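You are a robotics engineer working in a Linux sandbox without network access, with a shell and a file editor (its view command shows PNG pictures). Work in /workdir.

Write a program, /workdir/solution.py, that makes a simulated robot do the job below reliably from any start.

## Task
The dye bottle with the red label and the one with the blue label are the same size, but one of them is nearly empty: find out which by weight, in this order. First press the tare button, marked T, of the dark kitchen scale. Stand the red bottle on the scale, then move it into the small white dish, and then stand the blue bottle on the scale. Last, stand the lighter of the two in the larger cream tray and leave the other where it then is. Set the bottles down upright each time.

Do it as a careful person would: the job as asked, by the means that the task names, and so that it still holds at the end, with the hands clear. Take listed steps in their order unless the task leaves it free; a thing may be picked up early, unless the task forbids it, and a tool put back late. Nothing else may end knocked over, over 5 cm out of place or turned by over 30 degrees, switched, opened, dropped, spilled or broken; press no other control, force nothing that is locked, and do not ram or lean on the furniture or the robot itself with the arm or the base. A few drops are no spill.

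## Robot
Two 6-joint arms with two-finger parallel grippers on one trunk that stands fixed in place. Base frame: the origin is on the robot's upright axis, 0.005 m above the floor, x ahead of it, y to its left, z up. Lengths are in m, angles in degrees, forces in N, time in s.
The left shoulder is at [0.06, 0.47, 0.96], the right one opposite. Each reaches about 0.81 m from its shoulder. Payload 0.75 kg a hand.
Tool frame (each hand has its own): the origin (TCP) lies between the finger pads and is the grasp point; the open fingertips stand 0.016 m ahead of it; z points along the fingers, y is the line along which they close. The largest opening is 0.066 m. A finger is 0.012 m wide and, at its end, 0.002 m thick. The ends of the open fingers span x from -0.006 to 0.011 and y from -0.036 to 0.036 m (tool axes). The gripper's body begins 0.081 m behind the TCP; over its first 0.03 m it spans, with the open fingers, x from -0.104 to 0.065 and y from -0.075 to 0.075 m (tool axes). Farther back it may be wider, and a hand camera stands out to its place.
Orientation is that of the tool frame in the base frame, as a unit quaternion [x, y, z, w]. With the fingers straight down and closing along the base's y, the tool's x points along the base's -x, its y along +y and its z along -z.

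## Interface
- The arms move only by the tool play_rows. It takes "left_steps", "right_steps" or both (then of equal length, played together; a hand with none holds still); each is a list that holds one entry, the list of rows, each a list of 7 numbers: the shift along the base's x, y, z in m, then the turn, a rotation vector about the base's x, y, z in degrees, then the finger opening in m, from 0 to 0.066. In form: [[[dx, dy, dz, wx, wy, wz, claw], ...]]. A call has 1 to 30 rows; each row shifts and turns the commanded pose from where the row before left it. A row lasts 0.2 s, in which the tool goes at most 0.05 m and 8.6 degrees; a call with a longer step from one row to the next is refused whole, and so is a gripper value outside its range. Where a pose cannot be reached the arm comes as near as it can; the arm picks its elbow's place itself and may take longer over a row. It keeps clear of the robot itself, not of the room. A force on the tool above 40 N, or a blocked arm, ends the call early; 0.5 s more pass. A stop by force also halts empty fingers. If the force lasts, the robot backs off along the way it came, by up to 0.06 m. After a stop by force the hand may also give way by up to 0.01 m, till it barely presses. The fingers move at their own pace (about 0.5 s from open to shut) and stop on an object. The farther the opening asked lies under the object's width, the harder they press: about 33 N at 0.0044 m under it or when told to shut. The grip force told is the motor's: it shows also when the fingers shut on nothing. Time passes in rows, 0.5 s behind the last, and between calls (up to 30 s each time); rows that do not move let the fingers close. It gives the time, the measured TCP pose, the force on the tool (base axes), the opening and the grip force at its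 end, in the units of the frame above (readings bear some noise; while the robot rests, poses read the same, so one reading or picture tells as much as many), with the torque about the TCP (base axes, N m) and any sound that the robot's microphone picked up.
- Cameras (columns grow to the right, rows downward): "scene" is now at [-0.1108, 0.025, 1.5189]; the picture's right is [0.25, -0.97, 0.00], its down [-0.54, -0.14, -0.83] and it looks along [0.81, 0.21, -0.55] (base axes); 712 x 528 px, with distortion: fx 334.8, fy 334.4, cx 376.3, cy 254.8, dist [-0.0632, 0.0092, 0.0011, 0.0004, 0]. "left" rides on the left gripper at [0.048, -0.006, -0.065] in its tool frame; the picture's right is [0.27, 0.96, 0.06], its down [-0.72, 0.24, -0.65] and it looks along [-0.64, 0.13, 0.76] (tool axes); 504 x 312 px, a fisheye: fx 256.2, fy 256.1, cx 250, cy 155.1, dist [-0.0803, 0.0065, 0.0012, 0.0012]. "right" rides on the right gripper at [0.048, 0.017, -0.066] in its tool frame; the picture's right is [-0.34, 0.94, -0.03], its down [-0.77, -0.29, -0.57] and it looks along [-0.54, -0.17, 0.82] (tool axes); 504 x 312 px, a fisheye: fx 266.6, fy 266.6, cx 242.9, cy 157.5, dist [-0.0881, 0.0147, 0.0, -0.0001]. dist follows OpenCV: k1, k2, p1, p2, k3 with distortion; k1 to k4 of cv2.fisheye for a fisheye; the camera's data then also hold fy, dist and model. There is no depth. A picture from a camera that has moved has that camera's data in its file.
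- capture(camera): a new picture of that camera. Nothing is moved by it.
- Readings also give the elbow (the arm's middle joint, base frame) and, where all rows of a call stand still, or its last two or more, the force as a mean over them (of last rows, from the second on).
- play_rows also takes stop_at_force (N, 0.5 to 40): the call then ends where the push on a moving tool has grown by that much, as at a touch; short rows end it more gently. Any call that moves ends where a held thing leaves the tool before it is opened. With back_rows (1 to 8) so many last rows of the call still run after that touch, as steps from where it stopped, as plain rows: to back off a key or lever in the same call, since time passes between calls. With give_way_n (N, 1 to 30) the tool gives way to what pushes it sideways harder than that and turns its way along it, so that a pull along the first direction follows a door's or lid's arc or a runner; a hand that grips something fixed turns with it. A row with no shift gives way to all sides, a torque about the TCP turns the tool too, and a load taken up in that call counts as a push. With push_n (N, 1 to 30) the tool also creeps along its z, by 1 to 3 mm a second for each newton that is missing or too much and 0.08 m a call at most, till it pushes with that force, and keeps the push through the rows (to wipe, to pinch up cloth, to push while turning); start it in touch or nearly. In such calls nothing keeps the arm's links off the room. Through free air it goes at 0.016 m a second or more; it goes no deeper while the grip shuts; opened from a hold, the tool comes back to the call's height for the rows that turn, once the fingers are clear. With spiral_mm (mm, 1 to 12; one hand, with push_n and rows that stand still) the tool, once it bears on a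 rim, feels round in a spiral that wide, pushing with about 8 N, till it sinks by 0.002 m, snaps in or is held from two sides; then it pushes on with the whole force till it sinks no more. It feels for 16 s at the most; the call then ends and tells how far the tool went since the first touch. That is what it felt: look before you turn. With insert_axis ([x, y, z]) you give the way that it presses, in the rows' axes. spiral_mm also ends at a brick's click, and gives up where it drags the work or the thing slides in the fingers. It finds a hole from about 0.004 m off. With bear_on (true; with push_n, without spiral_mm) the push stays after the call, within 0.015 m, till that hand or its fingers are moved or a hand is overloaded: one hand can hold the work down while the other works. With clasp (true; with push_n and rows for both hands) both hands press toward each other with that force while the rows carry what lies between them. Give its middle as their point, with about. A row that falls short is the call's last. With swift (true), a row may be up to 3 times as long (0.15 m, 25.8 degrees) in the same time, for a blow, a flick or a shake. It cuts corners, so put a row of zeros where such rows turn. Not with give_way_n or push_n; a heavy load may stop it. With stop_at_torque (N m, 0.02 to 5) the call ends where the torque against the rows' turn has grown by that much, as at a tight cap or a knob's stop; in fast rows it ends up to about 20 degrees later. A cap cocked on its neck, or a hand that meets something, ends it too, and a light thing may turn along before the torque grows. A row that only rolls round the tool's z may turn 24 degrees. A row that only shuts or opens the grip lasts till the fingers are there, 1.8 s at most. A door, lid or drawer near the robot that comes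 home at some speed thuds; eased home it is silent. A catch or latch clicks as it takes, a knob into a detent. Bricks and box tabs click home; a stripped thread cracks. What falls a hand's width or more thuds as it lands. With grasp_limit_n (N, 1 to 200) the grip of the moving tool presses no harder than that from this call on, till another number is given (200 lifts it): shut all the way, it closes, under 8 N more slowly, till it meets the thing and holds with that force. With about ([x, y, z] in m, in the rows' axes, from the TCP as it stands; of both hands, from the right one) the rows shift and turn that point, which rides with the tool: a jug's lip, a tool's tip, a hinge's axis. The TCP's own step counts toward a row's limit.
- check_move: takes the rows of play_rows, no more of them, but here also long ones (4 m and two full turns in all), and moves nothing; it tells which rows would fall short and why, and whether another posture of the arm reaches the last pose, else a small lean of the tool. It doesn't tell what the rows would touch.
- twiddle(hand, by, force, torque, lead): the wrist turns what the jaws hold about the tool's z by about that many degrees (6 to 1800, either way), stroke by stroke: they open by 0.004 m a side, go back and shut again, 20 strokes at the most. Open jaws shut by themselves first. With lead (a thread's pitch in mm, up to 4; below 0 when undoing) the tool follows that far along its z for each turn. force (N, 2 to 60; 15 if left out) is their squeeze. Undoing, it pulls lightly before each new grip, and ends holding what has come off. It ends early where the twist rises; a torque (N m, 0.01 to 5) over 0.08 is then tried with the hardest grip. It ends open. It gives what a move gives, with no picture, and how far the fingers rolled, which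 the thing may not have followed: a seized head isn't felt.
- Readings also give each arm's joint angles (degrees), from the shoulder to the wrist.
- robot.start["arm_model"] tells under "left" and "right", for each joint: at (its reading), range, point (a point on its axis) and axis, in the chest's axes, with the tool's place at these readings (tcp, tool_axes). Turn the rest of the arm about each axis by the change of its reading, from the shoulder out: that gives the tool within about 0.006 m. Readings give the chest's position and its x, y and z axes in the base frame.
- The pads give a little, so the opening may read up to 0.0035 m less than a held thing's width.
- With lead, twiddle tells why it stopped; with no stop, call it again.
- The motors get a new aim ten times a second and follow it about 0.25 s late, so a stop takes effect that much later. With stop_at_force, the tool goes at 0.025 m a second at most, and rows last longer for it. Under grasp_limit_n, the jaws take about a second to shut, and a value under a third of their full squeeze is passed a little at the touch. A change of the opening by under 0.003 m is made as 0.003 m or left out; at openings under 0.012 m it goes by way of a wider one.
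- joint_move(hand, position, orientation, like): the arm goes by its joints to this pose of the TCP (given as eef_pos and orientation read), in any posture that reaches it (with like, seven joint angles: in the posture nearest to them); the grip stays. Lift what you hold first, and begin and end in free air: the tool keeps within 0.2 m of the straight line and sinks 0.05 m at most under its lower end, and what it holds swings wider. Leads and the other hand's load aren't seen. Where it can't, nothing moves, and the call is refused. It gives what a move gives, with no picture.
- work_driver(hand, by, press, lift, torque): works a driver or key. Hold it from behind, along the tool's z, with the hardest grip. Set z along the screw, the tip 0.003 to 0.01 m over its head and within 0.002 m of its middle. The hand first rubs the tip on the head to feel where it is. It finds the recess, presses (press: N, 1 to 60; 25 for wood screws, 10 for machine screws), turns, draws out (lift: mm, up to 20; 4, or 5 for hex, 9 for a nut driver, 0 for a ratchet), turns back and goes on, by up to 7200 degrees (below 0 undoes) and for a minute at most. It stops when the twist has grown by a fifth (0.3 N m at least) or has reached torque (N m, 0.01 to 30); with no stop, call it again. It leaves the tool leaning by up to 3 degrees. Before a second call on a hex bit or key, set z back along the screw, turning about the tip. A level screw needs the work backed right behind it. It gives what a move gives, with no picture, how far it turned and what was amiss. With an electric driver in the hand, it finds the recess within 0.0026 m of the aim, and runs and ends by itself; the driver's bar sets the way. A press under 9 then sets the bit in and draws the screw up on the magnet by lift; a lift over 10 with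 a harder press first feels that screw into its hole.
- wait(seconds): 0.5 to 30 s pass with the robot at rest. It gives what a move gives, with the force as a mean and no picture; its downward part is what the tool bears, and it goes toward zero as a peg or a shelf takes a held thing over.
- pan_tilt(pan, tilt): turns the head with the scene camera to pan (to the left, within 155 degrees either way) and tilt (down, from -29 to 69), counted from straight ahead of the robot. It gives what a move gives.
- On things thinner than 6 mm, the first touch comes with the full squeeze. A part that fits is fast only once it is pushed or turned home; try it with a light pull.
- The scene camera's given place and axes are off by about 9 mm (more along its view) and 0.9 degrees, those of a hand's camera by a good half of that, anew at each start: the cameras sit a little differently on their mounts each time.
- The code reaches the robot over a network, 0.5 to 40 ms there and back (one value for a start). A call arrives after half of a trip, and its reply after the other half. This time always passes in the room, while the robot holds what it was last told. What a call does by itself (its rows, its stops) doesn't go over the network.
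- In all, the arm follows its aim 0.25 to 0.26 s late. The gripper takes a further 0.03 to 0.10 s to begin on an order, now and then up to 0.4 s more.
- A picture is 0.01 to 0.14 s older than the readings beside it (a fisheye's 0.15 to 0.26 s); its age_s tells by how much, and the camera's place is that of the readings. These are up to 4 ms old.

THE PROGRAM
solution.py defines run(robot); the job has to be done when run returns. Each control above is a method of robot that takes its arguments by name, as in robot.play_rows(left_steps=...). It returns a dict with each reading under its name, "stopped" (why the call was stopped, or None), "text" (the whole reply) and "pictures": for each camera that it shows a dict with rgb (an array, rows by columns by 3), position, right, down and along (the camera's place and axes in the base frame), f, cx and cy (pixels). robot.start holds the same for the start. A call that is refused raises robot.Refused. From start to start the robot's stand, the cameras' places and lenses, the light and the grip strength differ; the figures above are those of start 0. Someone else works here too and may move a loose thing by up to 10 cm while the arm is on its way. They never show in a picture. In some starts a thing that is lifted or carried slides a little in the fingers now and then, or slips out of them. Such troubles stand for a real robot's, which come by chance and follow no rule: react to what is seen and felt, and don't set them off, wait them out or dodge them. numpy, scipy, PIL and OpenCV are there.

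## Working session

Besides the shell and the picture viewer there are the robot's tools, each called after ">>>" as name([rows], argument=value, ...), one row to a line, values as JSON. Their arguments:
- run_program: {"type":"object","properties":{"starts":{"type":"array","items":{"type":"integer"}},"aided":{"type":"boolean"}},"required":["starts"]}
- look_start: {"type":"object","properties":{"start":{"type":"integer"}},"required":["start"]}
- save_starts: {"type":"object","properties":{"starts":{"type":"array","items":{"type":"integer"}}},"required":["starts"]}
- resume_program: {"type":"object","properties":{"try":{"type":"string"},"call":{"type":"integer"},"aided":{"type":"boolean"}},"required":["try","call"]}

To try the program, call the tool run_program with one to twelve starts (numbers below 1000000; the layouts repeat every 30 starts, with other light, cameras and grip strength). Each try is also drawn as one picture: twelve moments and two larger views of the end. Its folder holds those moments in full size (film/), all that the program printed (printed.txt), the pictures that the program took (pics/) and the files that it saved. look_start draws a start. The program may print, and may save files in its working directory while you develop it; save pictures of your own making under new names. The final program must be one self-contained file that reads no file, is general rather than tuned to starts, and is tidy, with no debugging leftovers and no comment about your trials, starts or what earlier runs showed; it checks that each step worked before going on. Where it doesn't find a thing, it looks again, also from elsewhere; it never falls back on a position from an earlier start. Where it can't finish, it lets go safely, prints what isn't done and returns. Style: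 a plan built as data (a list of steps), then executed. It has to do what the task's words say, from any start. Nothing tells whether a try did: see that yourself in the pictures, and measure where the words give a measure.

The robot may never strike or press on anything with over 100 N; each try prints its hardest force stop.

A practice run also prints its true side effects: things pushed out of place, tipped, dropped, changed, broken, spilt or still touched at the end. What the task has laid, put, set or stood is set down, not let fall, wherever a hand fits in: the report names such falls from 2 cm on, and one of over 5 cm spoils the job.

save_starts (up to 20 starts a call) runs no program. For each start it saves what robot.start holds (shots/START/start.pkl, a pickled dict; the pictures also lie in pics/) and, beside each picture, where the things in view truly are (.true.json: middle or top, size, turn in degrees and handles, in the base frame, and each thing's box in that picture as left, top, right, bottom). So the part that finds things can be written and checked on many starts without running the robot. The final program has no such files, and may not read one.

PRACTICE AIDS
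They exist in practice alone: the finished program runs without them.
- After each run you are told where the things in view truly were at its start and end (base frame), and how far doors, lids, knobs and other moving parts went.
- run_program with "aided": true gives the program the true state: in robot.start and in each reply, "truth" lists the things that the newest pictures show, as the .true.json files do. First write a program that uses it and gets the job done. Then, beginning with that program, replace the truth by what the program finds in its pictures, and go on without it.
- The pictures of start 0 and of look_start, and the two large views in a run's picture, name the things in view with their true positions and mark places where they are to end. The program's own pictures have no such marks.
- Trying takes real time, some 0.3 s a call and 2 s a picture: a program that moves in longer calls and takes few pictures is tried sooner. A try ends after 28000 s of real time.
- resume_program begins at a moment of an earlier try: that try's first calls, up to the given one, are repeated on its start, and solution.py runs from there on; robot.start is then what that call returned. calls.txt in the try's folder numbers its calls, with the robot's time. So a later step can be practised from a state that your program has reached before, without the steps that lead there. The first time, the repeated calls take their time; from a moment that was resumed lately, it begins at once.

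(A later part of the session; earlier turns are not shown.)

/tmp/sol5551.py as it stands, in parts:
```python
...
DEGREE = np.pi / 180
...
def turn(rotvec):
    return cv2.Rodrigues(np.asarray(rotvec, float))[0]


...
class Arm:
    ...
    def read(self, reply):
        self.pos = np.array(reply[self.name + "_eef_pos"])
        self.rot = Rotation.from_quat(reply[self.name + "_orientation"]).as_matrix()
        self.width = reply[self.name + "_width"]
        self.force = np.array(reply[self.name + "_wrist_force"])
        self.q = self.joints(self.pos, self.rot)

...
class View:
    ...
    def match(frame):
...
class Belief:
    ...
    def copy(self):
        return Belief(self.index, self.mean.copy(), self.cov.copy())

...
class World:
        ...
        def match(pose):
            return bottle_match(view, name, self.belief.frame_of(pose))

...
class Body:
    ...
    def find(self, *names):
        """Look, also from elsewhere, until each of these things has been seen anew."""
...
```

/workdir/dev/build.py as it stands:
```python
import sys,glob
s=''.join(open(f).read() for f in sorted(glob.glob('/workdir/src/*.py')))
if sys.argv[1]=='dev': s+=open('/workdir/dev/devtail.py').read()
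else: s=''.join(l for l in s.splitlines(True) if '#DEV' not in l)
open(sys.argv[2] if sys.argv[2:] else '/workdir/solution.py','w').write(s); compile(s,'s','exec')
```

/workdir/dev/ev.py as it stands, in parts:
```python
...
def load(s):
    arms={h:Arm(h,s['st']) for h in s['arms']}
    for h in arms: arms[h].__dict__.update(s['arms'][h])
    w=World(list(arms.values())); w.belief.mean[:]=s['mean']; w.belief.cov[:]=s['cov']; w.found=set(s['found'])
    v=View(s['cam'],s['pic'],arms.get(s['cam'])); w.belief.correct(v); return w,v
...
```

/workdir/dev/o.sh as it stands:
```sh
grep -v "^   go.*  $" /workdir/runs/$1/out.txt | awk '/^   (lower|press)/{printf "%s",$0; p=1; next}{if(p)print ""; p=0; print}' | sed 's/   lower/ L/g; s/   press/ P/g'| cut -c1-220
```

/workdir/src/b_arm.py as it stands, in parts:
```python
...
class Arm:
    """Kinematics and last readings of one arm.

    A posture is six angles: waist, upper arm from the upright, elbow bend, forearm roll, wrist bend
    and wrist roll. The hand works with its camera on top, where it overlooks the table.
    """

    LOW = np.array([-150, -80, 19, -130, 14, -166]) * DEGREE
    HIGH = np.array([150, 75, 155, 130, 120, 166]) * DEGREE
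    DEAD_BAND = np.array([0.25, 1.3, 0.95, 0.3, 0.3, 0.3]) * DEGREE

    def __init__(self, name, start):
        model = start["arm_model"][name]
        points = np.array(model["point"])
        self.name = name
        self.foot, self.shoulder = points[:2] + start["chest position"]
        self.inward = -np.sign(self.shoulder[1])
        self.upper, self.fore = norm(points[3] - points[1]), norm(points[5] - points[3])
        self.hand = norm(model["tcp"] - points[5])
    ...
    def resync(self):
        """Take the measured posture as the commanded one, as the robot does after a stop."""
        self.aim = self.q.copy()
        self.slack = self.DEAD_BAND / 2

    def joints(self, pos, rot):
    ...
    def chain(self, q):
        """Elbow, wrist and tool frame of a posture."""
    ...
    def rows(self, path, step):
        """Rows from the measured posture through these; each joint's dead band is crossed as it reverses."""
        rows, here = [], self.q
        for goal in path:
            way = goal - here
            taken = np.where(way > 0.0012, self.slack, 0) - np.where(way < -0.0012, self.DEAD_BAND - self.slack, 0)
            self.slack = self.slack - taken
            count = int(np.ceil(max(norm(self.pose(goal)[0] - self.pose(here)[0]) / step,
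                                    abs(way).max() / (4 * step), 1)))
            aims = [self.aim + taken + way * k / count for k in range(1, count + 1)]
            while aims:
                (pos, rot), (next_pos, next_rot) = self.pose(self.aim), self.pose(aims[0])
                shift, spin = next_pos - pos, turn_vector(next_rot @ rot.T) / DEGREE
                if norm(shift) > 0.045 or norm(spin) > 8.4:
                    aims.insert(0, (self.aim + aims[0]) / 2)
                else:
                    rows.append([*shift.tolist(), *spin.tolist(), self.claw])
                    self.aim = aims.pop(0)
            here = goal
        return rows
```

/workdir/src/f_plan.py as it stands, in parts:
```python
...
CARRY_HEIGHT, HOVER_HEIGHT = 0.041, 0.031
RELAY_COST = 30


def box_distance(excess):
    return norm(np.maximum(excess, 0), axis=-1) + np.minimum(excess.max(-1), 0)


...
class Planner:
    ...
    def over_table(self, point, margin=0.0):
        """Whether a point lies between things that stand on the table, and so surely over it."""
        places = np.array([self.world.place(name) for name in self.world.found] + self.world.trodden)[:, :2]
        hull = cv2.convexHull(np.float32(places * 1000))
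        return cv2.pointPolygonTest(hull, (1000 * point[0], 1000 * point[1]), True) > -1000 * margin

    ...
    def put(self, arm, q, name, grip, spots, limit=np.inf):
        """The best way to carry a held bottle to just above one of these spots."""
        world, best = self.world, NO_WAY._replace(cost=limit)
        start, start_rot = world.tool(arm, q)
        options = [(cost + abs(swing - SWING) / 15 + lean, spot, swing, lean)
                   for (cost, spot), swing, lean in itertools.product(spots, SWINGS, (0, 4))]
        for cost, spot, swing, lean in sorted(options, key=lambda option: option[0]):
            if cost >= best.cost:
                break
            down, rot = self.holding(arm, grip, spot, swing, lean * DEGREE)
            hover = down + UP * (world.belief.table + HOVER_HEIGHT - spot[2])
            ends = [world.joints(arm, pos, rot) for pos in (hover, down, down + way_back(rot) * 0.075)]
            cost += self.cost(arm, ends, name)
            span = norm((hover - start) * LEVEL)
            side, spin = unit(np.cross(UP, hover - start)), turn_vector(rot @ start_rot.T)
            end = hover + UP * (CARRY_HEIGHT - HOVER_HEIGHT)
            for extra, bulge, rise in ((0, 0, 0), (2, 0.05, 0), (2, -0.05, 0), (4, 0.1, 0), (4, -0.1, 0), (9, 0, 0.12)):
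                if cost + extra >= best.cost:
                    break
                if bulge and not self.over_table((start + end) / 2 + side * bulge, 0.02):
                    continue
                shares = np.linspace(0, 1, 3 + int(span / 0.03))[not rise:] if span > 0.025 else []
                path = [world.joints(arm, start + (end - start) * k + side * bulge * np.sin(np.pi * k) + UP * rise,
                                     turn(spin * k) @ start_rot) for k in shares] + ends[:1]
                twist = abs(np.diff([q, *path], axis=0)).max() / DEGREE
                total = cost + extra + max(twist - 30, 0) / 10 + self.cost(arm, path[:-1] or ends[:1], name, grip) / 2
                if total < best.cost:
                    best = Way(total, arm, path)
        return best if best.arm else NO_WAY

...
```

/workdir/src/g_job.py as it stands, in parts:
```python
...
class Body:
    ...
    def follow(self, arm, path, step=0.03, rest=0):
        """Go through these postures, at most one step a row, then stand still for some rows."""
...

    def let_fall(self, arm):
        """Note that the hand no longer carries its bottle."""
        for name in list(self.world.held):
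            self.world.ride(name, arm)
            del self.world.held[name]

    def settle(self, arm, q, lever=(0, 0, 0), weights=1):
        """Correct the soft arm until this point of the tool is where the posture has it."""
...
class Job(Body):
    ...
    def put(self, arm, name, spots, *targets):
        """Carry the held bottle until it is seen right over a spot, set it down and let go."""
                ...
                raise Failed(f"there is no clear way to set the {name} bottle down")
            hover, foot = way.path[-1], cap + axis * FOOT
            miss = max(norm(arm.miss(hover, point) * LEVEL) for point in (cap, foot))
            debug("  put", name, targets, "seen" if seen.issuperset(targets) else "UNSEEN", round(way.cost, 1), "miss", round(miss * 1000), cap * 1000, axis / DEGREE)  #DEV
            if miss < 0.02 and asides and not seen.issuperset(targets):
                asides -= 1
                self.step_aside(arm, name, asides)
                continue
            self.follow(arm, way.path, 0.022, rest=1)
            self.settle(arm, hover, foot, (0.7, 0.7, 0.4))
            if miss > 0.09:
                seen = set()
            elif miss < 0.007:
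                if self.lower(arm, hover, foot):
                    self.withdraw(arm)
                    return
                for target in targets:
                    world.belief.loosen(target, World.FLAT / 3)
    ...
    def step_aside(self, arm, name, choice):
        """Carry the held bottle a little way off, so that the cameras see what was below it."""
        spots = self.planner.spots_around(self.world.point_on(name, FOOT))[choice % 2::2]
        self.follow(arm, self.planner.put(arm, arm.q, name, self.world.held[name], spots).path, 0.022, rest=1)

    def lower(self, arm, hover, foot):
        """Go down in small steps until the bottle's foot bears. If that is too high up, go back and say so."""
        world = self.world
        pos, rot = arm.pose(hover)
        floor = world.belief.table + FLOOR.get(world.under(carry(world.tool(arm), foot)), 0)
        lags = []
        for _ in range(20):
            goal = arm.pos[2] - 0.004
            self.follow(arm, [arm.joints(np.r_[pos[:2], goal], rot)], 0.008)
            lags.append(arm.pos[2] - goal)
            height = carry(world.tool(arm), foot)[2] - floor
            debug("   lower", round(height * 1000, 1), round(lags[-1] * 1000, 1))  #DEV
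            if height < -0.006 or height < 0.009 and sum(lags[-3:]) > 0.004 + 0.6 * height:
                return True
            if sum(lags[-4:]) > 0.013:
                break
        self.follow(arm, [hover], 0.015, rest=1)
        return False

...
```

```bash
cd /workdir/dev && cat > fr2.py <<'E'
import pickle,numpy as np
np.set_printoptions(precision=2,suppress=True,linewidth=200)
R=pickle.load(open('/tmp/fr.pkl','rb')); DG=np.pi/180
for r,D in R.items():
  h=max(('left','right'),key=lambda h:sum(d['h']==h for d in D)); D=[d for d in D if d['h']==h]; 
  k=next((i for i,d in enumerate(D) if d['bad']),len(D)); D=D[:k]; s=f'{r:12}{h[0]} {k:3}'
  for j in (0,1,2):
    X=[];Y=[];T=[]
    for d in D:
        dq=(d['q']-d['q0'])[j]/DG; da=np.diff(d['aims'][:,j])/DG; da=da[abs(da)>1e-3]
        if abs(dq)<.35 or not len(da) or np.any(np.sign(da[-4:])!=np.sign(dq)): continue
        q=d['q']; arm2=.37*np.sin(q[1]+q[2]); g=[0,.305*np.sin(q[1])*1.6+arm2-.5,arm2-.35][j]
        sg=np.sign(dq); X.append([1,g,sg,sg*g]); Y.append((d['aims'][-1]-q)[j]/DG); T.append(-d['tau'][j])
    X=np.array(X); c=np.linalg.solve(X.T@X+1e-3*np.eye(4),X.T@Y); ct=np.linalg.solve(X.T@X+1e-3*np.eye(4),X.T@T)
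    s+=f' | {c if j==1 else c[[0,2]]} sd{np.std(Y-X@c):.2f} t{ct[2:4 if j==1 else 3]} {np.std(T-X@ct):.1f}'
  print(s)
E
python3 fr2.py
```

```text
011_start1  r  93 | [-0.3   0.18] sd0.24 t[0.38] 0.5 | [-0.94 -2.6   0.95  0.5 ] sd0.28 t[2.41 2.7 ] 1.4 | [0.52 0.39] sd0.31 t[3.52] 1.1
011_start13 r  14 | [-0.05  0.33] sd0.39 t[1.54] 1.3 | [-0.8  -1.48  1.03 -2.12] sd0.35 t[0.92 8.79] 1.5 | [0.94 0.53] sd0.57 t[4.26] 0.9
011_start18 l   2 | [0.3 0.3] sd0.02 t[0.08] 0.0 | [-0.05  2.32  0.05 -2.32] sd0.07 t[1.54 1.85] 0.1 | [ 0.21 -0.21] sd0.12 t[1.01] 0.3
011_start26 l  52 | [0.43 0.23] sd0.19 t[-0.07] 1.0 | [-0.54 -1.15  1.01 -1.04] sd0.33 t[ 2.14 -0.24] 1.5 | [0.47 0.41] sd0.56 t[3.81] 1.2
012_start11 r  91 | [-0.38  0.22] sd0.30 t[0.43] 0.5 | [-1.11 -2.06  1.14  0.7 ] sd0.28 t[2.25 1.77] 1.8 | [0.48 0.62] sd0.30 t[4.03] 1.1
012_start18 r 205 | [-0.2   0.11] sd0.29 t[0.37] 0.7 | [-0.83 -2.26  1.18  1.15] sd0.30 t[ 1.42 -1.08] 1.5 | [0.23 0.44] sd0.27 t[3.64] 0.9
012_start21 r  91 | [-0.2   0.19] sd0.23 t[-0.17] 1.5 | [-0.83 -1.44  1.26 -0.06] sd0.50 t[1.38 4.59] 1.9 | [0.44 0.38] sd0.81 t[3.21] 1.9
012_start23 l  96 | [0.23 0.18] sd0.20 t[-0.21] 1.4 | [-0.45 -0.42  1.03 -0.28] sd0.37 t[1.98 0.54] 1.5 | [0.13 0.48] sd0.65 t[3.2] 1.1
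015_start18 r 116 | [-0.41  0.17] sd0.34 t[0.34] 0.6 | [-1.   -2.67  1.06  0.61] sd0.25 t[ 1.4  -2.59] 1.3 | [0.05 0.43] sd0.25 t[3.54] 0.8
015_start36 l  83 | [0.47 0.22] sd0.28 t[0.05] 0.7 | [-0.71 -1.21  1.1  -0.22] sd0.23 t[ 2.4  -0.82] 1.4 | [0.5  0.32] sd0.25 t[3.16] 0.8
015_start39 r  99 | [-0.24  0.14] sd0.19 t[0.23] 0.6 | [-1.12 -2.47  1.13  0.42] sd0.24 t[2.78 2.99] 1.4 | [0.45 0.43] sd0.30 t[3.51] 0.9
015_start40 l 132 | [0.39 0.18] sd0.29 t[0.05] 0.8 | [-0.94 -2.18  1.25  0.17] sd0.31 t[ 2.14 -2.16] 1.7 | [0.71 0.28] sd0.43 t[3.33] 0.9
015_start44 r  91 | [-0.3   0.23] sd0.28 t[0.24] 0.5 | [-1.16 -2.63  1.02  0.71] sd0.26 t[2.52 1.27] 1.3 | [0.33 0.41] sd0.26 t[3.68] 1.0
015_start45 l  88 | [0.43 0.16] sd0.22 t[-0.31] 0.8 | [-0.78 -1.67  1.16 -0.76] sd0.35 t[ 1.84 -4.89] 1.9 | [0.59 0.38] sd0.63 t[4.] 1.2
015_start46 l  93 | [0.39 0.1 ] sd0.16 t[-0.2] 0.8 | [-0.9  -1.62  1.17 -0.58] sd0.25 t[ 2.44 -2.17] 1.4 | [0.66 0.41] sd0.47 t[3.] 0.9
015_start47 l  93 | [0.57 0.27] sd0.22 t[0.05] 0.7 | [-0.78 -2.1   1.22 -1.11] sd0.33 t[ 2.01 -3.69] 1.6 | [0.86 0.31] sd0.58 t[3.11] 1.3
015_start49 l  90 | [0.4 0.2] sd0.15 t[-0.26] 0.8 | [-0.89 -1.52  1.17  0.08] sd0.32 t[ 1.83 -6.36] 1.8 | [0.58 0.4 ] sd0.60 t[3.53] 1.2
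015_start50 r  26 | [-0.26  0.3 ] sd0.17 t[0.1] 0.5 | [-1.07 -2.51  1.17  0.58] sd0.19 t[1.93 1.89] 1.3 | [0.23 0.44] sd0.30 t[2.83] 1.2
```

```bash
cd /workdir/dev && cat > fr3.py <<'E'
import pickle,numpy as np
from scipy.optimize import least_squares
np.set_printoptions(precision=2,suppress=True,linewidth=200)
R=pickle.load(open('/tmp/fr.pkl','rb')); DG=np.pi/180; SS=[]
for r,D in R.items():
  for h in('left','right'):
    E=[d for d in D if d['h']==h]; k=next((i for i,d in enumerate(E) if d['bad']),len(E))
    if k>10: SS.append(E[:k])
def g(q): a=.37*np.sin(q[1]+q[2]); return np.array([0,.49*np.sin(q[1])+a,a])
def sim(W,sag,learn):
    out=[]
    for D in SS:
        slack=W/2
        for d in D:
            q=d['q0'][:3].copy(); A=d['aims'][:,:3]; s0=slack
            for a,b in zip(A,A[1:]):
                u=(b-a)/DG+sag*(g(b)-g(a)); n=np.clip(slack-u,0,W); q+=(u-(slack-n))*DG; slack=n
            err=(d['q'][:3]-q)/DG; slack=np.clip(slack+learn*err,0,W)
            out.append(np.r_[err,err*DG@d['J'][:3,2]*1000,len(A)-1])
    return np.array(out)
def show(t,o): big=o[:,4]>2; print(t,'rms',np.sqrt((o[:,:4]**2).mean(0)),'long z',np.percentile(o[big,3],[0,1,5,50,95,99,100]),'short',np.percentile(o[~big,3],[1,5,50,95,99]))
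show('now',sim(np.array([.25,1.3,.95]),np.zeros(3),0))
r=least_squares(lambda x:sim(x[:3],np.r_[0,x[3:5]],0)[:,:3].ravel(),[.3,2,.9,1.5,0.],loss='soft_l1',f_scale=.4,diff_step=.02); print(r.x); show('fit',sim(r.x[:3],np.r_[0,r.x[3:5]],0)); show('learn',sim(r.x[:3],np.r_[0,r.x[3:5]],.5))
E
python3 fr3.py; cd ..; bash dev/o.sh 015_start50 | grep -v "^   go" | cut -c1-150 | sed -n '/stand the red/,/into the dish/p'
```

```text
now rms [0.25 0.47 0.51 4.21] long z [-19.21 -15.73 -10.27  -0.27   7.    12.35  22.08] short [-12.03  -4.73   0.62   4.48   6.75]
[ 0.28  2.06  0.87  0.63 11.83]
fit rms [0.24 0.38 0.48 3.4 ] long z [-16.15 -10.7   -7.49  -0.24   6.06  10.35  17.35] short [-7.38 -3.6   0.34  4.23  6.22]
learn rms [0.24 0.36 0.47 3.32] long z [-14.29 -10.    -6.82  -0.51   5.8    9.8   18.34] short [-7.51 -4.59 -0.17  3.78  5.08]
STEP stand the red bottle on the scale and read its weight
 look 65s scene  S[3,-1,7] no-tray no-dish R[4,-2,8] B[3,0,8] 
  way red right 1.0 [ -0.1 -25.6 134.8  50.6  31.  114.9] pitch 36.0
 look 69s right  S[1,-2,6] R[0,-2,7] B[1,-2,7] [5, 0, 6, 0, 1, 0]
  way red right 0.6 [ -0.3 -27.  135.8  50.8  31.9 114.3] pitch 36.0
 look 71s right  S[1,-1,5] R[0,-2,6] [5, -1, 6, 0, 1, 0]
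 look 75s shut  R[0,-1,5]t0/1 
 look 76s right  S[1,-1,5] R[-1,-1,5]t1/1 [5, 0, 6, 0, 1, 1]
 look 76s scene  S[1,-1,5] T[1,-1,5] no-dish R[-1,-1,5]t1/1 B[1,-1,6] Y[2,-1,6] 
  put red ('scale',) seen 3.2 miss 170 [ 0.5  0.8 -3.7] [ 46.7   0.3 -33.1]
TROUBLE the bottle slipped out of the fingers
    new place scene ('scale', 80, 80, 7, None)
    new place scene ('red', 102, 103, 6, None)
    new place scene ('blue', 109, 109, 5, None)
    new place scene ('yellow', 109, 109, 4, None)
    new place scene ('tray', 0.65, 56, 0, None)
    new place scene ('dish', 0.65, 55, 0, None)
 look 86s scene  S T[9,0,26] D[9,0,26] R[6,4,31]t91/90 B Y[12,-1,27] 
    new place right ('red', 66, 84, 10, 103)
 look 91s right  S[-1,-2,9] no-tray D[-2,-2,9] R B[-1,-2,10] [3, 0, 4, 1, 2, 0]
  way red right 4.6 [ 38.3  21.   96.7 -23.6  82.2 136.6] pitch 60.0
    new place right ('red', 80, 83, 5, 110)
 look 102s right  D[0,-1,10] R[-1,4,12]t90/90 [0, -1, 1, 2, 1, 1]
  way red right 2.2 [ -22.2   12.8  109.1   33.8   76.6 -124.7] pitch 53.0
 look 116s right  S[2,-2,7] D[0,-2,7] R[-1,0,7]t90/90 B[2,-3,8] Y[0,-2,8] [2, 1, 5, 2, -1, 0]
  way red right 1.7 [ -22.3   13.   109.6   31.7   75.1 -124.4] pitch 56.0
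 look 119s right  D[0,-2,7] R[-1,0,7]t90/90 B[2,-3,8] [3, 1, 5, 2, -1, 0]
 look 124s shut  R[1,-1,7]t90/90 
 look 142s right  S[1,-1,6] T[0,-1,6] R[-2,0,3]t7/3 B[1,-2,7] [3, 0, 4, 0, 1, 1]
 look 142s scene  S[1,-1,5] T[0,-1,5] D[-1,-1,5] R[-1,-1,5]t4/3 B[1,-2,6] Y[0,-1,6] 
  put red ('scale',) seen 0.2 miss 252 [ 1.5  1.2 -2.1] [ 46.5   1.8 -33.4]
 look 148s right  no-scale T[0,0,5] B[0,-1,6] [3, 0, 4, 0, 1, 0]
 look 148s scene  S[0,-1,5] T[0,0,5] no-dish R[0,-2,5]t1/1 B[0,-1,6] Y[0,0,6] 
  put red ('scale',) seen 2.3 miss 1 [ 2.5  0.9 -2.3] [ 46.6   1.  -33.3]
 L 7.6 1.4 L 3.9 0.3 L -1.2 -1.0 L -1.3 3.8 L -1.4 3.9
 look 158s scene  S[0,-1,5] T[0,0,5] no-dish R[1,-2,4] B[0,-1,6] 
 look 158s right  S[0,-1,5] T[0,0,5] R[0,-1,6] B[0,-1,6] [3, 1, 5, 0, 1, 1]
 look 162s right  S[0,-1,4] R[0,-1,5] B[1,-2,5] [1, 1, 5, 1, 1, 1]
display 71 0.98 [1.1 1.1]
 look 164s right  S[0,-1,4] R[0,-2,5] B[1,-2,5] [1, 1, 5, 1, 1, 1]
display 71 0.98 [1.1 1.1]
STEP move the red bottle into the dish
```

View /workdir/runs/015_start50/film.png

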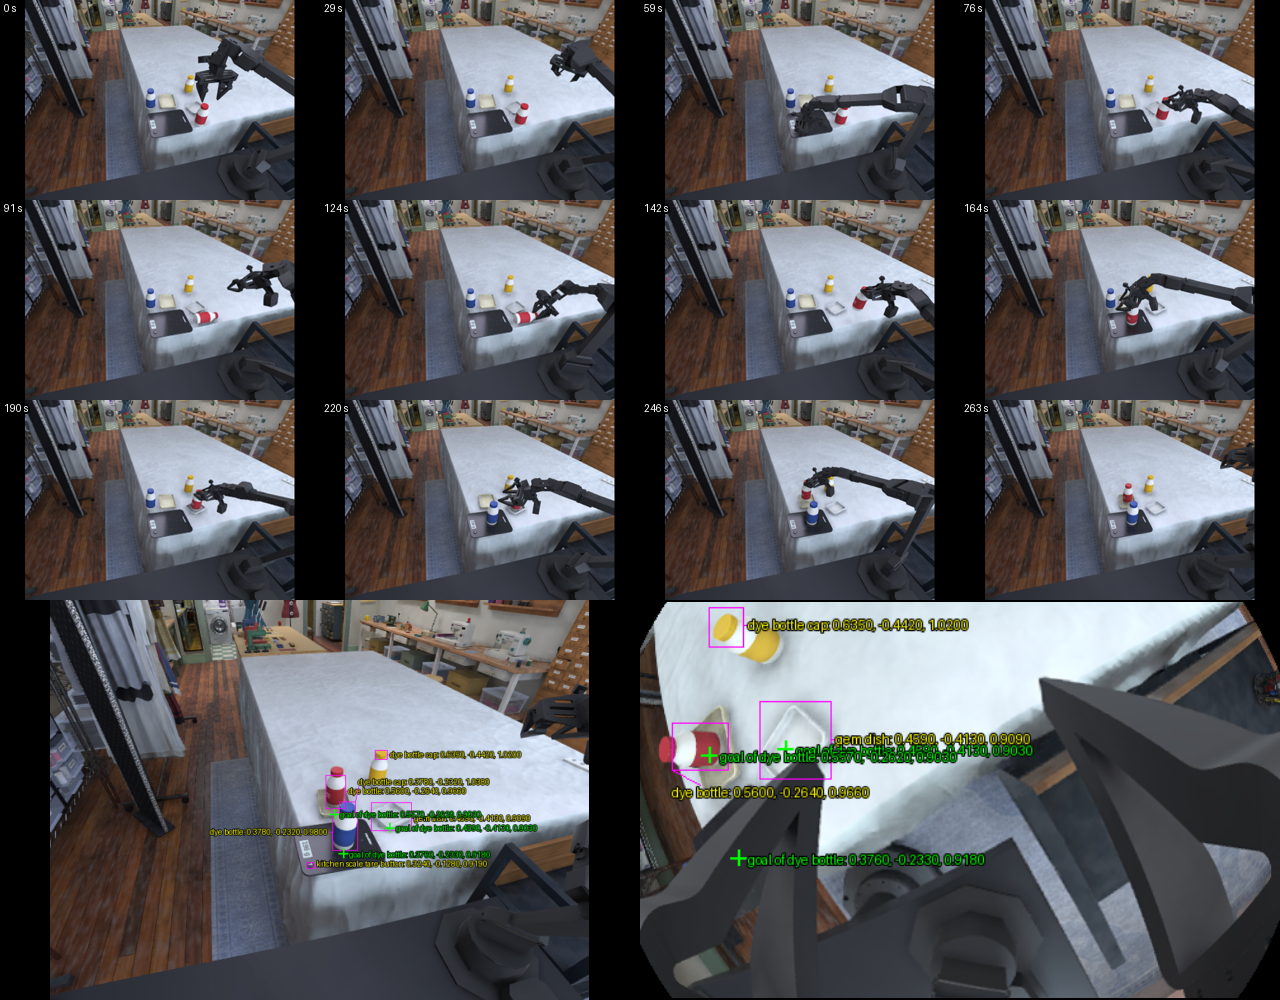

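```bash
cd /workdir/dev && python3 - <<'E'
import pickle,numpy as np,glob,os
np.set_printoptions(precision=3,suppress=True)
for r in sorted(glob.glob('/workdir/runs/0*/log.pkl')):
    L=pickle.load(open(r,'rb')); w={'left':.066,'right':.066}; t0=0;k=0
    for i,(n,a,o) in enumerate(L[1:],1):
        if 'left_width' not in o: continue
        for h in w:
            x=o[h+'_width']
            if w[h]>.045 and .026<x<.045: t0=o['time_s']; p0=np.array(o[h+'_eef_pos']); k+=1
            if .026<w[h]<.045 and (x<.026 or o.get('stopped')):
                print(r.split('/')[3],'grasp',k,'dt',round(o['time_s']-t0,1),'moved',np.array(o[h+'_eef_pos'])-p0,'at',o[h+'_eef_pos'],o.get('stopped'),o.get('heard'),x)
                for n2,a2,o2 in L[i:i+9]:
                    if o2.get('truth') and n2.startswith('capture'): print('    ',[(t['name'][4:],t['centre'],t['tilt']) for t in o2['truth'] if 'bottle' in t['name']]); break
            w[h]=x
E
```

```text
011_start13 grasp 1 dt 4.4 moved [-0.069  0.134  0.045] at [0.4937, -0.0664, 1.0841] stopped in row 8 (right hand): the held thing left the tool; the commanded pose is now the measured one None 0.0
     [('bottle', [0.513, -0.09, 0.997], 0), ('bottle', [0.574, 0.097, 0.979], 0)]
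011_start26 grasp 4 dt 1.8 moved [-0.001 -0.002  0.029] at [0.5927, -0.0267, 1.0677] stopped in row 5 (left hand): the held thing left the tool; the commanded pose is now the measured one None 0.0
     [('bottle', [0.594, -0.035, 0.977], 0), ('bottle', [0.415, 0.075, 0.991], 0)]
015_start50 grasp 1 dt 5.3 moved [0.005 0.069 0.039] at [0.3514, -0.3186, 1.0576] stopped in row 6 (right hand): the held thing left the tool; the commanded pose is now the measured one thud 0.0
     [('bottle', [0.358, -0.424, 0.928], 90), ('bottle', [0.535, -0.15, 0.962], 0), ('bottle cap', [0.357, -0.482, 0.928], 90), ('bottle cap', [0.635, -0.442, 1.02], 0)]
```

```bash
cd /workdir/dev && cat > fr4.py <<'E'
exec(open('fr3.py').read().split("show('now'")[0])
W=np.array([.28,2.05,.87])
for sag in ([0,0,0],[0,1.5,0],[0,1,6],[0,1,12]): show(sag,sim(W,np.array(sag),0))
o=sim(W,np.zeros(3),0); D=[d for E in SS for d in E]
for i in np.argsort(o[:,3])[:14]: d=D[i]; print(o[i],d['q0'][:3]/DG,d['q'][:3]/DG,d['w'])
for lo in range(15,140,12):
    s=''
    for sg in (1,-1):
        x=[(d['aims'][-1]-d['q'])[2]/DG for d in D if lo<d['q'][2]/DG<lo+12 and (d['q']-d['q0'])[2]*sg/DG>.5 and sg*(d['aims'][-1]-d['aims'][max(-4,-len(d['aims']))])[2]>0]
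        if x: s+=f'  {sg:2} n{len(x):3} {np.mean(x):5.2f} sd {np.std(x):.2f}'
    print(lo,s)
E
python3 fr4.py
```

```text
[0, 0, 0] rms [0.24 0.38 0.51 3.71] long z [-18.53 -13.07  -8.51  -0.29   6.31  11.41  16.97] short [-7.65 -3.75  0.45  4.29  6.12]
[0, 1.5, 0] rms [0.24 0.38 0.51 3.36] long z [-15.46 -10.63  -7.17  -0.21   5.64  10.9   18.21] short [-7.77 -3.88  0.47  4.31  6.18]
[0, 1, 6] rms [0.24 0.38 0.49 3.35] long z [-14.58 -10.49  -7.14  -0.23   5.67  10.59  17.75] short [-7.5  -3.72  0.4   4.25  6.2 ]
[0, 1, 12] rms [0.24 0.38 0.48 3.36] long z [-14.71 -10.88  -7.31  -0.21   5.73  10.88  18.38] short [-7.42 -3.59  0.34  4.21  6.22]
[ -0.07   1.37   0.32 -18.53  10.  ] [-34.59   1.03  94.52] [-43.25  45.67  38.51] 0.0659
[ -0.06   0.07   1.86 -15.35  22.  ] [ 41.86 -17.6   78.52] [-31.15  43.61  41.72] 0.0656
[  0.42  -0.03   2.12 -14.72  21.  ] [ 40.91 -16.05  77.29] [-33.06  39.99  34.49] 0.0659
[  0.01   0.3    1.28 -14.18  22.  ] [-41.93 -17.67  77.66] [20.35 45.49 49.96] 0.0655
[  0.09   0.36   1.27 -14.17  10.  ] [-41.38  -1.57  97.94] [-43.18  43.35  42.92] 0.066
[  0.69   0.11   1.65 -14.16  21.  ] [ 41.21 -16.58  78.24] [-24.08  38.73  48.62] 0.0661
[ -0.26  -0.34   2.22 -14.15  24.  ] [ 41.9  -16.77  77.9 ] [-32.72  48.68  39.64] 0.0661
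[ -0.15   0.97   0.73 -14.02  10.  ] [-21.32 -26.48 119.86] [16.86  8.92 91.25] 0.066
[  0.02   1.05  -0.02 -13.51   2.  ] [22.16 57.79 29.45] [22.25 60.49 29.25] 0.0355
[ -0.06   0.45   1.   -13.5    2.  ] [-35.56  58.5   22.15] [-35.62  58.44  25.46] 0.035
[ -0.2    0.97   0.56 -13.22   2.  ] [-53.4   43.93  54.09] [-53.37  43.67  51.08] 0.0
[ -0.79  -0.59   2.34 -12.84  30.  ] [-41.34 -15.87  77.23] [-6.29  1.55 72.5 ] 0.066
[  0.42   0.08   1.45 -12.4   17.  ] [-29.5   58.91  19.74] [-18.2   29.96  73.4 ] 0.035
[  0.57   0.38   0.98 -12.3   23.  ] [ 41.32 -17.13  78.19] [-35.48  44.43  43.53] 0.066
15    1 n  4  1.59 sd 1.14  -1 n 13 -0.31 sd 1.23
27    1 n 41  0.93 sd 0.87  -1 n 57  0.07 sd 0.93
39    1 n 35  1.02 sd 0.56  -1 n 29  0.23 sd 0.72
51    1 n 21  1.16 sd 0.48  -1 n 27  0.26 sd 0.90
63    1 n 39  0.90 sd 0.67  -1 n 26  0.05 sd 0.64
75    1 n 93  1.26 sd 0.86  -1 n 76  0.24 sd 0.60
87    1 n107  0.75 sd 0.40  -1 n 67 -0.10 sd 0.41
99    1 n 64  0.79 sd 0.26  -1 n 24 -0.23 sd 0.42
111    1 n 70  0.83 sd 0.24  -1 n 30 -0.17 sd 0.27
123    1 n 92  0.68 sd 0.28  -1 n 21 -0.29 sd 0.19
135    1 n  4  0.75 sd 0.11
```

```bash
cd /workdir && python3 - <<'E'
p='src/b_arm.py'; s=open(p).read()
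s=s.replace('''    DEAD_BAND = np.array([0.25, 1.3, 0.95, 0.3, 0.3, 0.3]) * DEGREE
''','''    DEAD_BAND = np.array([0.28, 1.95, 0.87, 0.3, 0.3, 0.3]) * DEGREE
    SAG = np.array([0, 1.9, 0, 0, 0, 0]) * DEGREE  # for each metre that the wrist stands out
''')
s=s.replace('''            aims = [self.aim + taken + way * k / count for k in range(1, count + 1)]
''','''            before, after = (norm((self.chain(q)[1] - self.shoulder)[:2]) for q in (here, goal))
            aims = [self.aim + taken + (way - self.SAG * (after - before)) * k / count for k in range(1, count + 1)]
''')
open(p,'w').write(s)
p='src/f_plan.py'; s=open(p).read()
s=s.replace('''RELAY_COST = 30
''','''RELAY_COST = 30

# Shapes of a carrying path: its cost, how far it bows sideways and how far above the carrying height it runs.
ARCS = ((0, 0, 0.01), (2, 0.05, 0.01), (2, -0.05, 0.01), (3, 0, 0), (4, 0.1, 0.01), (4, -0.1, 0.01),
        (5, 0.05, 0), (5, -0.05, 0), (9, 0, 0.12), (12, 0, -0.01))
''')
a=s.index("            for extra, bulge, rise in (("); b=s.index("                twist = ")
s=s[:a]+'''            for extra, bulge, rise in ARCS:
                if cost + extra >= best.cost:
                    break
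                if bulge and not self.over_table((start + end) / 2 + side * bulge, 0.02):
                    continue
                path = []
                for k in np.linspace(0.008 / span, 1, 3 + int(span / 0.03)) if span > 0.025 else ():
                    pos = start + (end - start) * k + side * bulge * np.sin(np.pi * k)
                    pos[2] = max(pos[2], end[2] + rise * (k < 1 or rise > 0.1))
                    path.append(world.joints(arm, pos, turn(spin * k) @ start_rot))
                path.append(ends[0])
'''+s[b:]
open(p,'w').write(s)
p='src/g_job.py'; s=open(p).read()
s=s.replace('''            self.follow(arm, way.path, 0.022, rest=1)
            self.settle(arm, hover, foot''','''            self.bring(arm, way.path)
            self.settle(arm, hover, foot''')
s=s.replace('''        self.follow(arm, self.planner.put(arm, arm.q, name, self.world.held[name], spots).path, 0.022, rest=1)
''','''        self.bring(arm, self.planner.put(arm, arm.q, name, self.world.held[name], spots).path)
''')
s=s.replace('''    def let_fall(''','''    def bring(self, arm, path):
        """Carry a bottle along a path in short legs, each of which makes up for the drift of the one before."""
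        for first in range(0, len(path), 3):
            self.follow(arm, path[first:first + 3], 0.022, rest=int(first + 3 >= len(path)))

    def let_fall(''')
s=s.replace('''            if sum(lags[-4:]) > 0.013:
''','''            if sum(lags[-4:]) > 0.013 and (height < 0.019 or len(lags) > 6):
''')
open(p,'w').write(s)
E
cat dev/t10.py; cat dev/t9.py
```

```text
# lying bottles along the carry paths
from t9 import *
rng=np.random.default_rng(0); res=[]
for k in range(30):
    w=world_of(k); P=Planner(w); s=f'{k}'
    if not w.upright('red'): continue
    for j in range(4):
        a,b=[(w.place('red'),w.place('scale')),(w.place('dish'),w.place('scale')),(w.place('dish'),w.place('tray')),(w.place('dish'),w.place('tray'))][j]
        p=a+(b-a)*rng.uniform(.3,.7); yaw=rng.uniform(-np.pi,np.pi); ax=np.array([np.cos(yaw),np.sin(yaw),0]); c=p+ax*.1
        old=w.belief['red'].copy(); z=.028+(.018 if w.under(c) or w.under(c-ax*.06) else 0)
        if min(norm((c-w.place(o))[:2]) for o in('blue','yellow'))<.05: continue
        w.belief['red'][:]=np.r_[c[:2],z,tilt_to(ax)]; t=time.time()
        way=P.pick('red',P.spots_on(['scale','dish','tray','tray'][j])); tag=''
        if way.cost==np.inf: way=P.pick('red',P.free_spots('red')); tag='f'
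        arm=max(w.arms,key=lambda a:a.spare_reach(c))
        s+=f" | d{norm((c-arm.shoulder)[:2]):.2f} y{(np.degrees(yaw-heading(c-arm.shoulder))+180)%360-180:4.0f} {tag}{way.cost:.0f} {time.time()-t:.0f}s"; res.append(way.cost<np.inf); w.belief['red'][:]=old
    print(s,flush=True)
print(np.mean(res))
# planner on the true layouts
import os,sys,glob,json
_f=f'/tmp/sol{os.getpid()}.py'; os.system('python3 /workdir/dev/build.py dev '+_f); exec(compile(open(_f).read(),_f,'exec'))
def world_of(k):
    d=f'/workdir/shots/{k}'; st=pickle.load(open(d+'/start.pkl','rb')); T=[]
    for kk in range(k%30,120,30):
      for f in glob.glob(f'/workdir/shots/{kk}/pics/*.true.json'):
        t=json.load(open(f)); T+=t if isinstance(t,list) else t['things']
    arms={h:Arm(h,st) for h in('left','right')}; w=World(list(arms.values()))
    g=lambda n:[t for t in T if t['name']==n]
    z=g('kitchen scale')[0]['foot_top_z'][0]; w.belief.reset('table',np.r_[0,0,z,0,0,0],np.zeros(6))
    for n,tn in _TN.items():
        t=g(tn)[0]; w.belief.reset(n,np.r_[t.get('centre',t.get('top'))[:2],0,0,0,t['yaw']*DEGREE],np.zeros(6)); w.found.add(n)
    B=g('dye bottle')+g('dye bottle cap')
    for n,f in(('red','dish'),('blue','tray')):
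        t=min([b for b in B if n=='red' or b['tilt']<50],key=lambda t:norm(t['centre']-w.place(f))); w.belief.reset(n,np.r_[t['centre'][:2],.121,0,0,0],np.zeros(6)); w.found.add(n)
        if t['tilt']>50:
            c=np.array([b for b in g('dye bottle cap') if b['tilt']>50][0]['centre']); m=[b for b in g('dye bottle') if b['tilt']>50][0]['centre']
            w.belief.reset(n,np.r_[c-UP*z,tilt_to(unit(c-m))],np.zeros(6))
    m=(w.place('tray')+w.place('dish'))/2; w.belief.reset('yellow',np.r_[(m+unit(m-w.place('scale'))*.18)[:2],.121,0,0,0],np.zeros(6)); w.found.add('yellow')
    for a in arms.values(): a.q=a.parked(); a.pos,a.rot=a.pose(a.q)
    return w
def do(w,P,n,spots):
    way=P.pick(n,spots)
    if way.cost==np.inf: return None
    a=way.arm; g=w.grip(n,w.tool(a,way.path[-1])); l=P.lift(a,way.path[-1],n,g); p=P.put(a,l.path[-1],n,g,spots)
    c=carry(w.tool(a,p.path[-1]),g[0]+g[1]*FOOT); gap=min([P.gap(a,q,n) for q in way.path]+[P.gap(a,q,n) for q in p.path[-1:]])
    w.trodden.append(w.place(n)); w.belief.reset(n,np.r_[c[:2],FLOOR.get(w.under(c),0)-FOOT,0,0,0],np.zeros(6))
    for b in w.arms: b.q=p.path[-1] if b is a else b.parked(); b.pos,b.rot=b.pose(b.q)
    return f'{a.name[0]}{np.degrees(np.arcsin(-g[1][2])):.0f} c{way.cost:.0f} g{gap*1000:.0f}'
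if __name__=='__main__':
  for k in map(int,sys.argv[1:]) if sys.argv[1:] else range(30):
    try: w=world_of(k)
    except IndexError: print(k,'no truth'); continue
    P=Planner(w); t=time.time(); pr=P.press(); s=f'{k} press {pr.arm.name[0]}{pr.cost:.0f}'
    for n,tg in[('red',None)]*(not w.upright('red'))+[('red','scale'),('red','dish'),('blue','scale'),('red','tray')]:
        sp=P.spots_on(tg) if tg else P.free_spots(n); r=''
        if n=='blue':
            b=P.leaving_room(n,tg); sp=P.spots_on(tg,b); r=str(b)
        if tg:
            c,b=P.journey(n,tg)
            if b is not None: r=f"RELAY {do(w,P,n,[(0,b)])} {w.under(b)} {(((b-w.place('scale'))@w.frame('scale')[1])*1000).round()[:2]} "
        r+=str(do(w,P,n,sp))
        s+=f' | {r}'
    print(s,f'{time.time()-t:.1f}s')
```

```bash
cd /workdir && sed -i 's|self.slack = self.DEAD_BAND / 2|self.slack = self.DEAD_BAND * [0.5, 0.15, 0.85, 0.5, 0.5, 0.5]|' src/b_arm.py; export OMP_NUM_THREADS=1; cd dev; (python3 t10.py > /tmp/t10.txt 2>&1 &) ; python3 t9.py | cut -c1-170; sleep 100; cat /tmp/t10.txt
```

```text
0 press l2 | l35 c3 g51 | l35 c1 g51 | [0. 0. 0.]l35 c2 g51 | l35 c2 g51 0.9s
1 press r2 | r35 c3 g35 | r35 c1 g51 | [0. 0. 0.]r35 c2 g51 | r50 c3 g40 1.8s
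2 press l2 | l35 c3 g51 | l35 c1 g45 | [0. 0. 0.]l35 c2 g51 | l35 c2 g38 1.0s
3 press r2 | r50 c4 g36 | r35 c2 g51 | [0. 0. 0.]r35 c2 g51 | r50 c4 g38 4.1s
4 press l2 | l35 c3 g51 | l30 c2 g43 | [0. 0. 0.]l35 c2 g51 | l30 c2 g41 1.1s
5 press l2 | l35 c3 g51 | l35 c2 g51 | [0. 0. 0.]l35 c2 g51 | l35 c2 g38 0.9s
6 press l2 | l35 c3 g51 | l35 c1 g50 | [-0.  0.  0.]l35 c2 g51 | l35 c2 g42 0.9s
7 press r2 | r35 c3 g33 | r35 c1 g51 | [-0.  0.  0.]r35 c2 g51 | r45 c3 g34 1.1s
8 press l2 | l35 c3 g51 | l35 c1 g42 | [-0.  0.  0.]l35 c2 g51 | l35 c2 g31 0.9s
9 press r2 | r35 c3 g33 | r35 c1 g51 | [0. 0. 0.]r35 c2 g51 | r35 c2 g28 0.9s
10 press l2 | l35 c3 g51 | l35 c1 g48 | [-0.  0.  0.]l35 c2 g51 | l35 c2 g47 0.9s
11 press r2 | r35 c4 g22 | r35 c1 g51 | [0. 0. 0.]r35 c2 g51 | r60 c4 g50 9.2s
12 press r2 | r35 c3 g51 | r35 c1 g51 | [0. 0. 0.]r35 c2 g51 | r35 c2 g37 0.9s
13 press r2 | r35 c3 g51 | r35 c1 g51 | [ 0. -0.  0.]l35 c3 g51 | r10 c13 g26 48.1s
14 press r2 | r35 c3 g39 | r35 c1 g51 | [-0.  0.  0.]r35 c2 g51 | r50 c4 g37 2.2s
15 press l2 | l35 c3 g51 | l30 c3 g40 | [-0.  0.  0.]l35 c2 g51 | l30 c2 g29 1.2s
16 press l2 | l35 c3 g51 | l25 c3 g35 | [-0.  0.  0.]l35 c2 g51 | l25 c3 g27 1.2s
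17 press l2 | l35 c3 g51 | l35 c1 g51 | [-0.  0.  0.]l35 c2 g51 | l35 c2 g38 1.0s
18 press r2 | r20 c8 g22 | r35 c2 g45 | r35 c1 g51 | [-0.  0.  0.]r35 c2 g51 | r55 c4 g47 3.0s
19 press l2 | l35 c3 g51 | l30 c2 g44 | [0. 0. 0.]l35 c2 g51 | l35 c3 g37 1.0s
20 press r2 | r35 c3 g28 | r35 c1 g51 | [-0.  0.  0.]r35 c2 g51 | r45 c3 g35 1.4s
21 press r2 | r35 c3 g51 | r15 c4 g46 | [-0.  0.  0.]l15 c5 g36 | RELAY r15 c7 g35 scale [50. -0.] l15 c7 g26 166.3s
22 press l2 | l35 c3 g51 | l35 c1 g47 | [0. 0. 0.]l35 c2 g51 | l35 c2 g38 1.0s
23 press l2 | r35 c3 g51 | r20 c3 g47 | [-0.  0.  0.]l35 c3 g51 | l20 c7 g17 3.1s
24 press l2 | l35 c3 g51 | l35 c1 g51 | [0. 0. 0.]l35 c2 g51 | l35 c2 g44 1.0s
25 press l2 | l35 c3 g51 | l25 c4 g43 | [0. 0. 0.]l35 c2 g51 | l25 c3 g37 2.1s
26 press l2 | l35 c3 g51 | r35 c3 g51 | [0. 0. 0.]l35 c3 g51 | l25 c4 g27 3.2s
27 press l2 | l35 c3 g51 | l35 c1 g46 | [-0.  0.  0.]l35 c2 g51 | l35 c2 g38 1.0s
28 press l2 | l35 c3 g50 | l35 c2 g39 | [0. 0. 0.]l35 c2 g50 | l35 c2 g51 1.0s
29 press l2 | l35 c3 g51 | l35 c1 g42 | [-0.  0.  0.]l35 c2 g51 | l35 c2 g33 1.0s
0 | d0.64 y-129 10 2s | d0.56 y-132 4 0s | d0.51 y 175 f26 5s | d0.59 y 102 16 1s
1 | d0.25 y 119 5 2s | d0.26 y 154 4 0s | d0.34 y-177 finf 1s | d0.39 y-114 5 3s
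2 | d0.61 y  50 finf 0s | d0.70 y   9 finf 0s | d0.63 y -94 finf 0s | d0.63 y  74 finf 0s
3 | d0.35 y -54 4 0s | d0.26 y 133 5 2s | d0.49 y  33 finf 0s | d0.48 y -44 finf 0s
4 | d0.57 y 116 4 0s | d0.68 y-111 finf 0s | d0.55 y 171 33 2s | d0.72 y -19 finf 0s
5 | d0.62 y-106 9 1s | d0.69 y-100 finf 0s | d0.55 y 172 f26 6s | d0.69 y  70 finf 0s
6 | d0.49 y 157 4 0s | d0.61 y -49 f9 1s | d0.52 y-126 10 14s | d0.60 y -88 finf 0s
7 | d0.41 y  69 5 1s | d0.34 y-179 6 1s | d0.46 y-113 4 1s | d0.59 y  13 finf 0s
8 | d0.55 y  95 5 1s | d0.48 y-159 4 0s | d0.57 y-102 10 5s | d0.49 y-176 28 8s
9 | d0.28 y 130 5 2s | d0.48 y -36 11 0s | d0.39 y 162 finf 1s | d0.59 y -24 finf 0s
10 | d0.64 y  33 finf 0s | d0.52 y 129 finf 1s | d0.61 y 102 10 2s | d0.52 y-179 27 3s
11 | d0.36 y  52 5 1s | d0.30 y 138 5 2s | d0.39 y 113 5 4s | d0.39 y 147 4 0s
12 | d0.21 y 177 4 0s | d0.31 y 100 5 1s | d0.45 y -76 10 2s | d0.36 y 152 4 1s
13 | d0.67 y -18 finf 0s | d0.59 y 111 5 0s | d0.76 y 122 finf 0s | d0.63 y 151 62 5s
14 | d0.23 y 158 4 0s | d0.46 y -10 finf 0s | d0.37 y-160 4 1s | d0.37 y-159 4 1s
15 | d0.67 y -65 finf 0s | d0.64 y  59 finf 0s | d0.68 y-133 finf 0s | d0.68 y -57 finf 0s
16 | d0.66 y-116 16 0s | d0.68 y  49 finf 0s | d0.73 y  44 finf 0s | d0.78 y  -1 finf 0s
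17 | d0.60 y  83 18 1s | d0.67 y -91 finf 0s | d0.69 y  60 finf 0s | d0.63 y -86 finf 0s
19 | d0.52 y-161 4 0s | d0.56 y 153 28 2s | d0.57 y 149 finf 1s | d0.76 y -86 finf 0s
20 | d0.42 y  23 7 2s | d0.46 y  42 9 3s | d0.40 y-147 4 1s | d0.39 y-176 finf 1s
21 | d0.70 y -52 finf 0s | d0.62 y 131 12 3s | d0.77 y -98 finf 0s | d0.73 y 168 finf 0s
22 | d0.64 y  42 finf 0s | d0.54 y-135 4 1s | d0.67 y -72 finf 0s | d0.54 y 136 finf 1s
23 | d0.55 y-143 4 0s | d0.56 y 124 finf 1s | d0.74 y-130 finf 0s | d0.71 y  89 finf 0s
24 | d0.57 y-172 4 0s | d0.50 y-171 4 0s | d0.68 y  53 finf 0s | d0.72 y  38 finf 0s
25 | d0.57 y 159 4 0s | d0.63 y  59 finf 0s | d0.62 y 127 29 3s | d0.69 y  56 finf 0s
26 | d0.54 y-156 5 1s | d0.59 y-154 4 0s | d0.72 y  65 finf 0s | d0.62 y-112 11 2s
27 | d0.53 y 126 18 1s | d0.72 y -81 finf 0s | d0.61 y 108 17 1s | d0.75 y  -2 finf 0s
28 | d0.65 y  31 finf 0s | d0.50 y 131 finf 1s | d0.60 y -92 17 3s | d0.62 y-111 finf 0s
29 | d0.57 y  83 23 0s | d0.61 y-170 9 6s | d0.72 y -29 finf 0s | d0.73 y  15 finf 0s
0.5344827586206896
```

```bash
cd /workdir && python3 dev/build.py dev; cat > dev/st.py <<'E'
# per try: lowest carry clearance (readings), lowering stats, troubles
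import sys,glob,re,numpy as np
for f in sorted(glob.glob(f'/workdir/runs/{sys.argv[1]}*/out.txt')):
    T=open(f).read(); L=T.splitlines(); dips=[]; carry=False
    for l in L:
        if l.startswith('  put'): carry=int(re.search(r'miss (\d+)',l)[1])>30
        elif not l.startswith('   go'): carry=False
        elif carry and (m:=re.match(r'\s+go \w+ \d+ \[([^\]]*)\] \[',l)): dips.append(float(m[1].split()[2]))
    runs=re.findall(r'(?:   go [^\n]*\n   lower [^\n]*\n)+',T); ends=[re.findall(r'lower (\S+)',r)[-1] for r in runs]
    print(f.split('/')[3],'dip',min(dips or [0]),max(dips or [0]),'lower',ends,'UNSEEN',T.count('UNSEEN'),'new',re.findall(r"new place (\w)\w+ \('(\w+)",T[T.find('STEP press'):])[:8],'SHORT',T.count('SHORT'),re.findall('TROUBLE (.*)',T))
E
```

```text
(no output)
```

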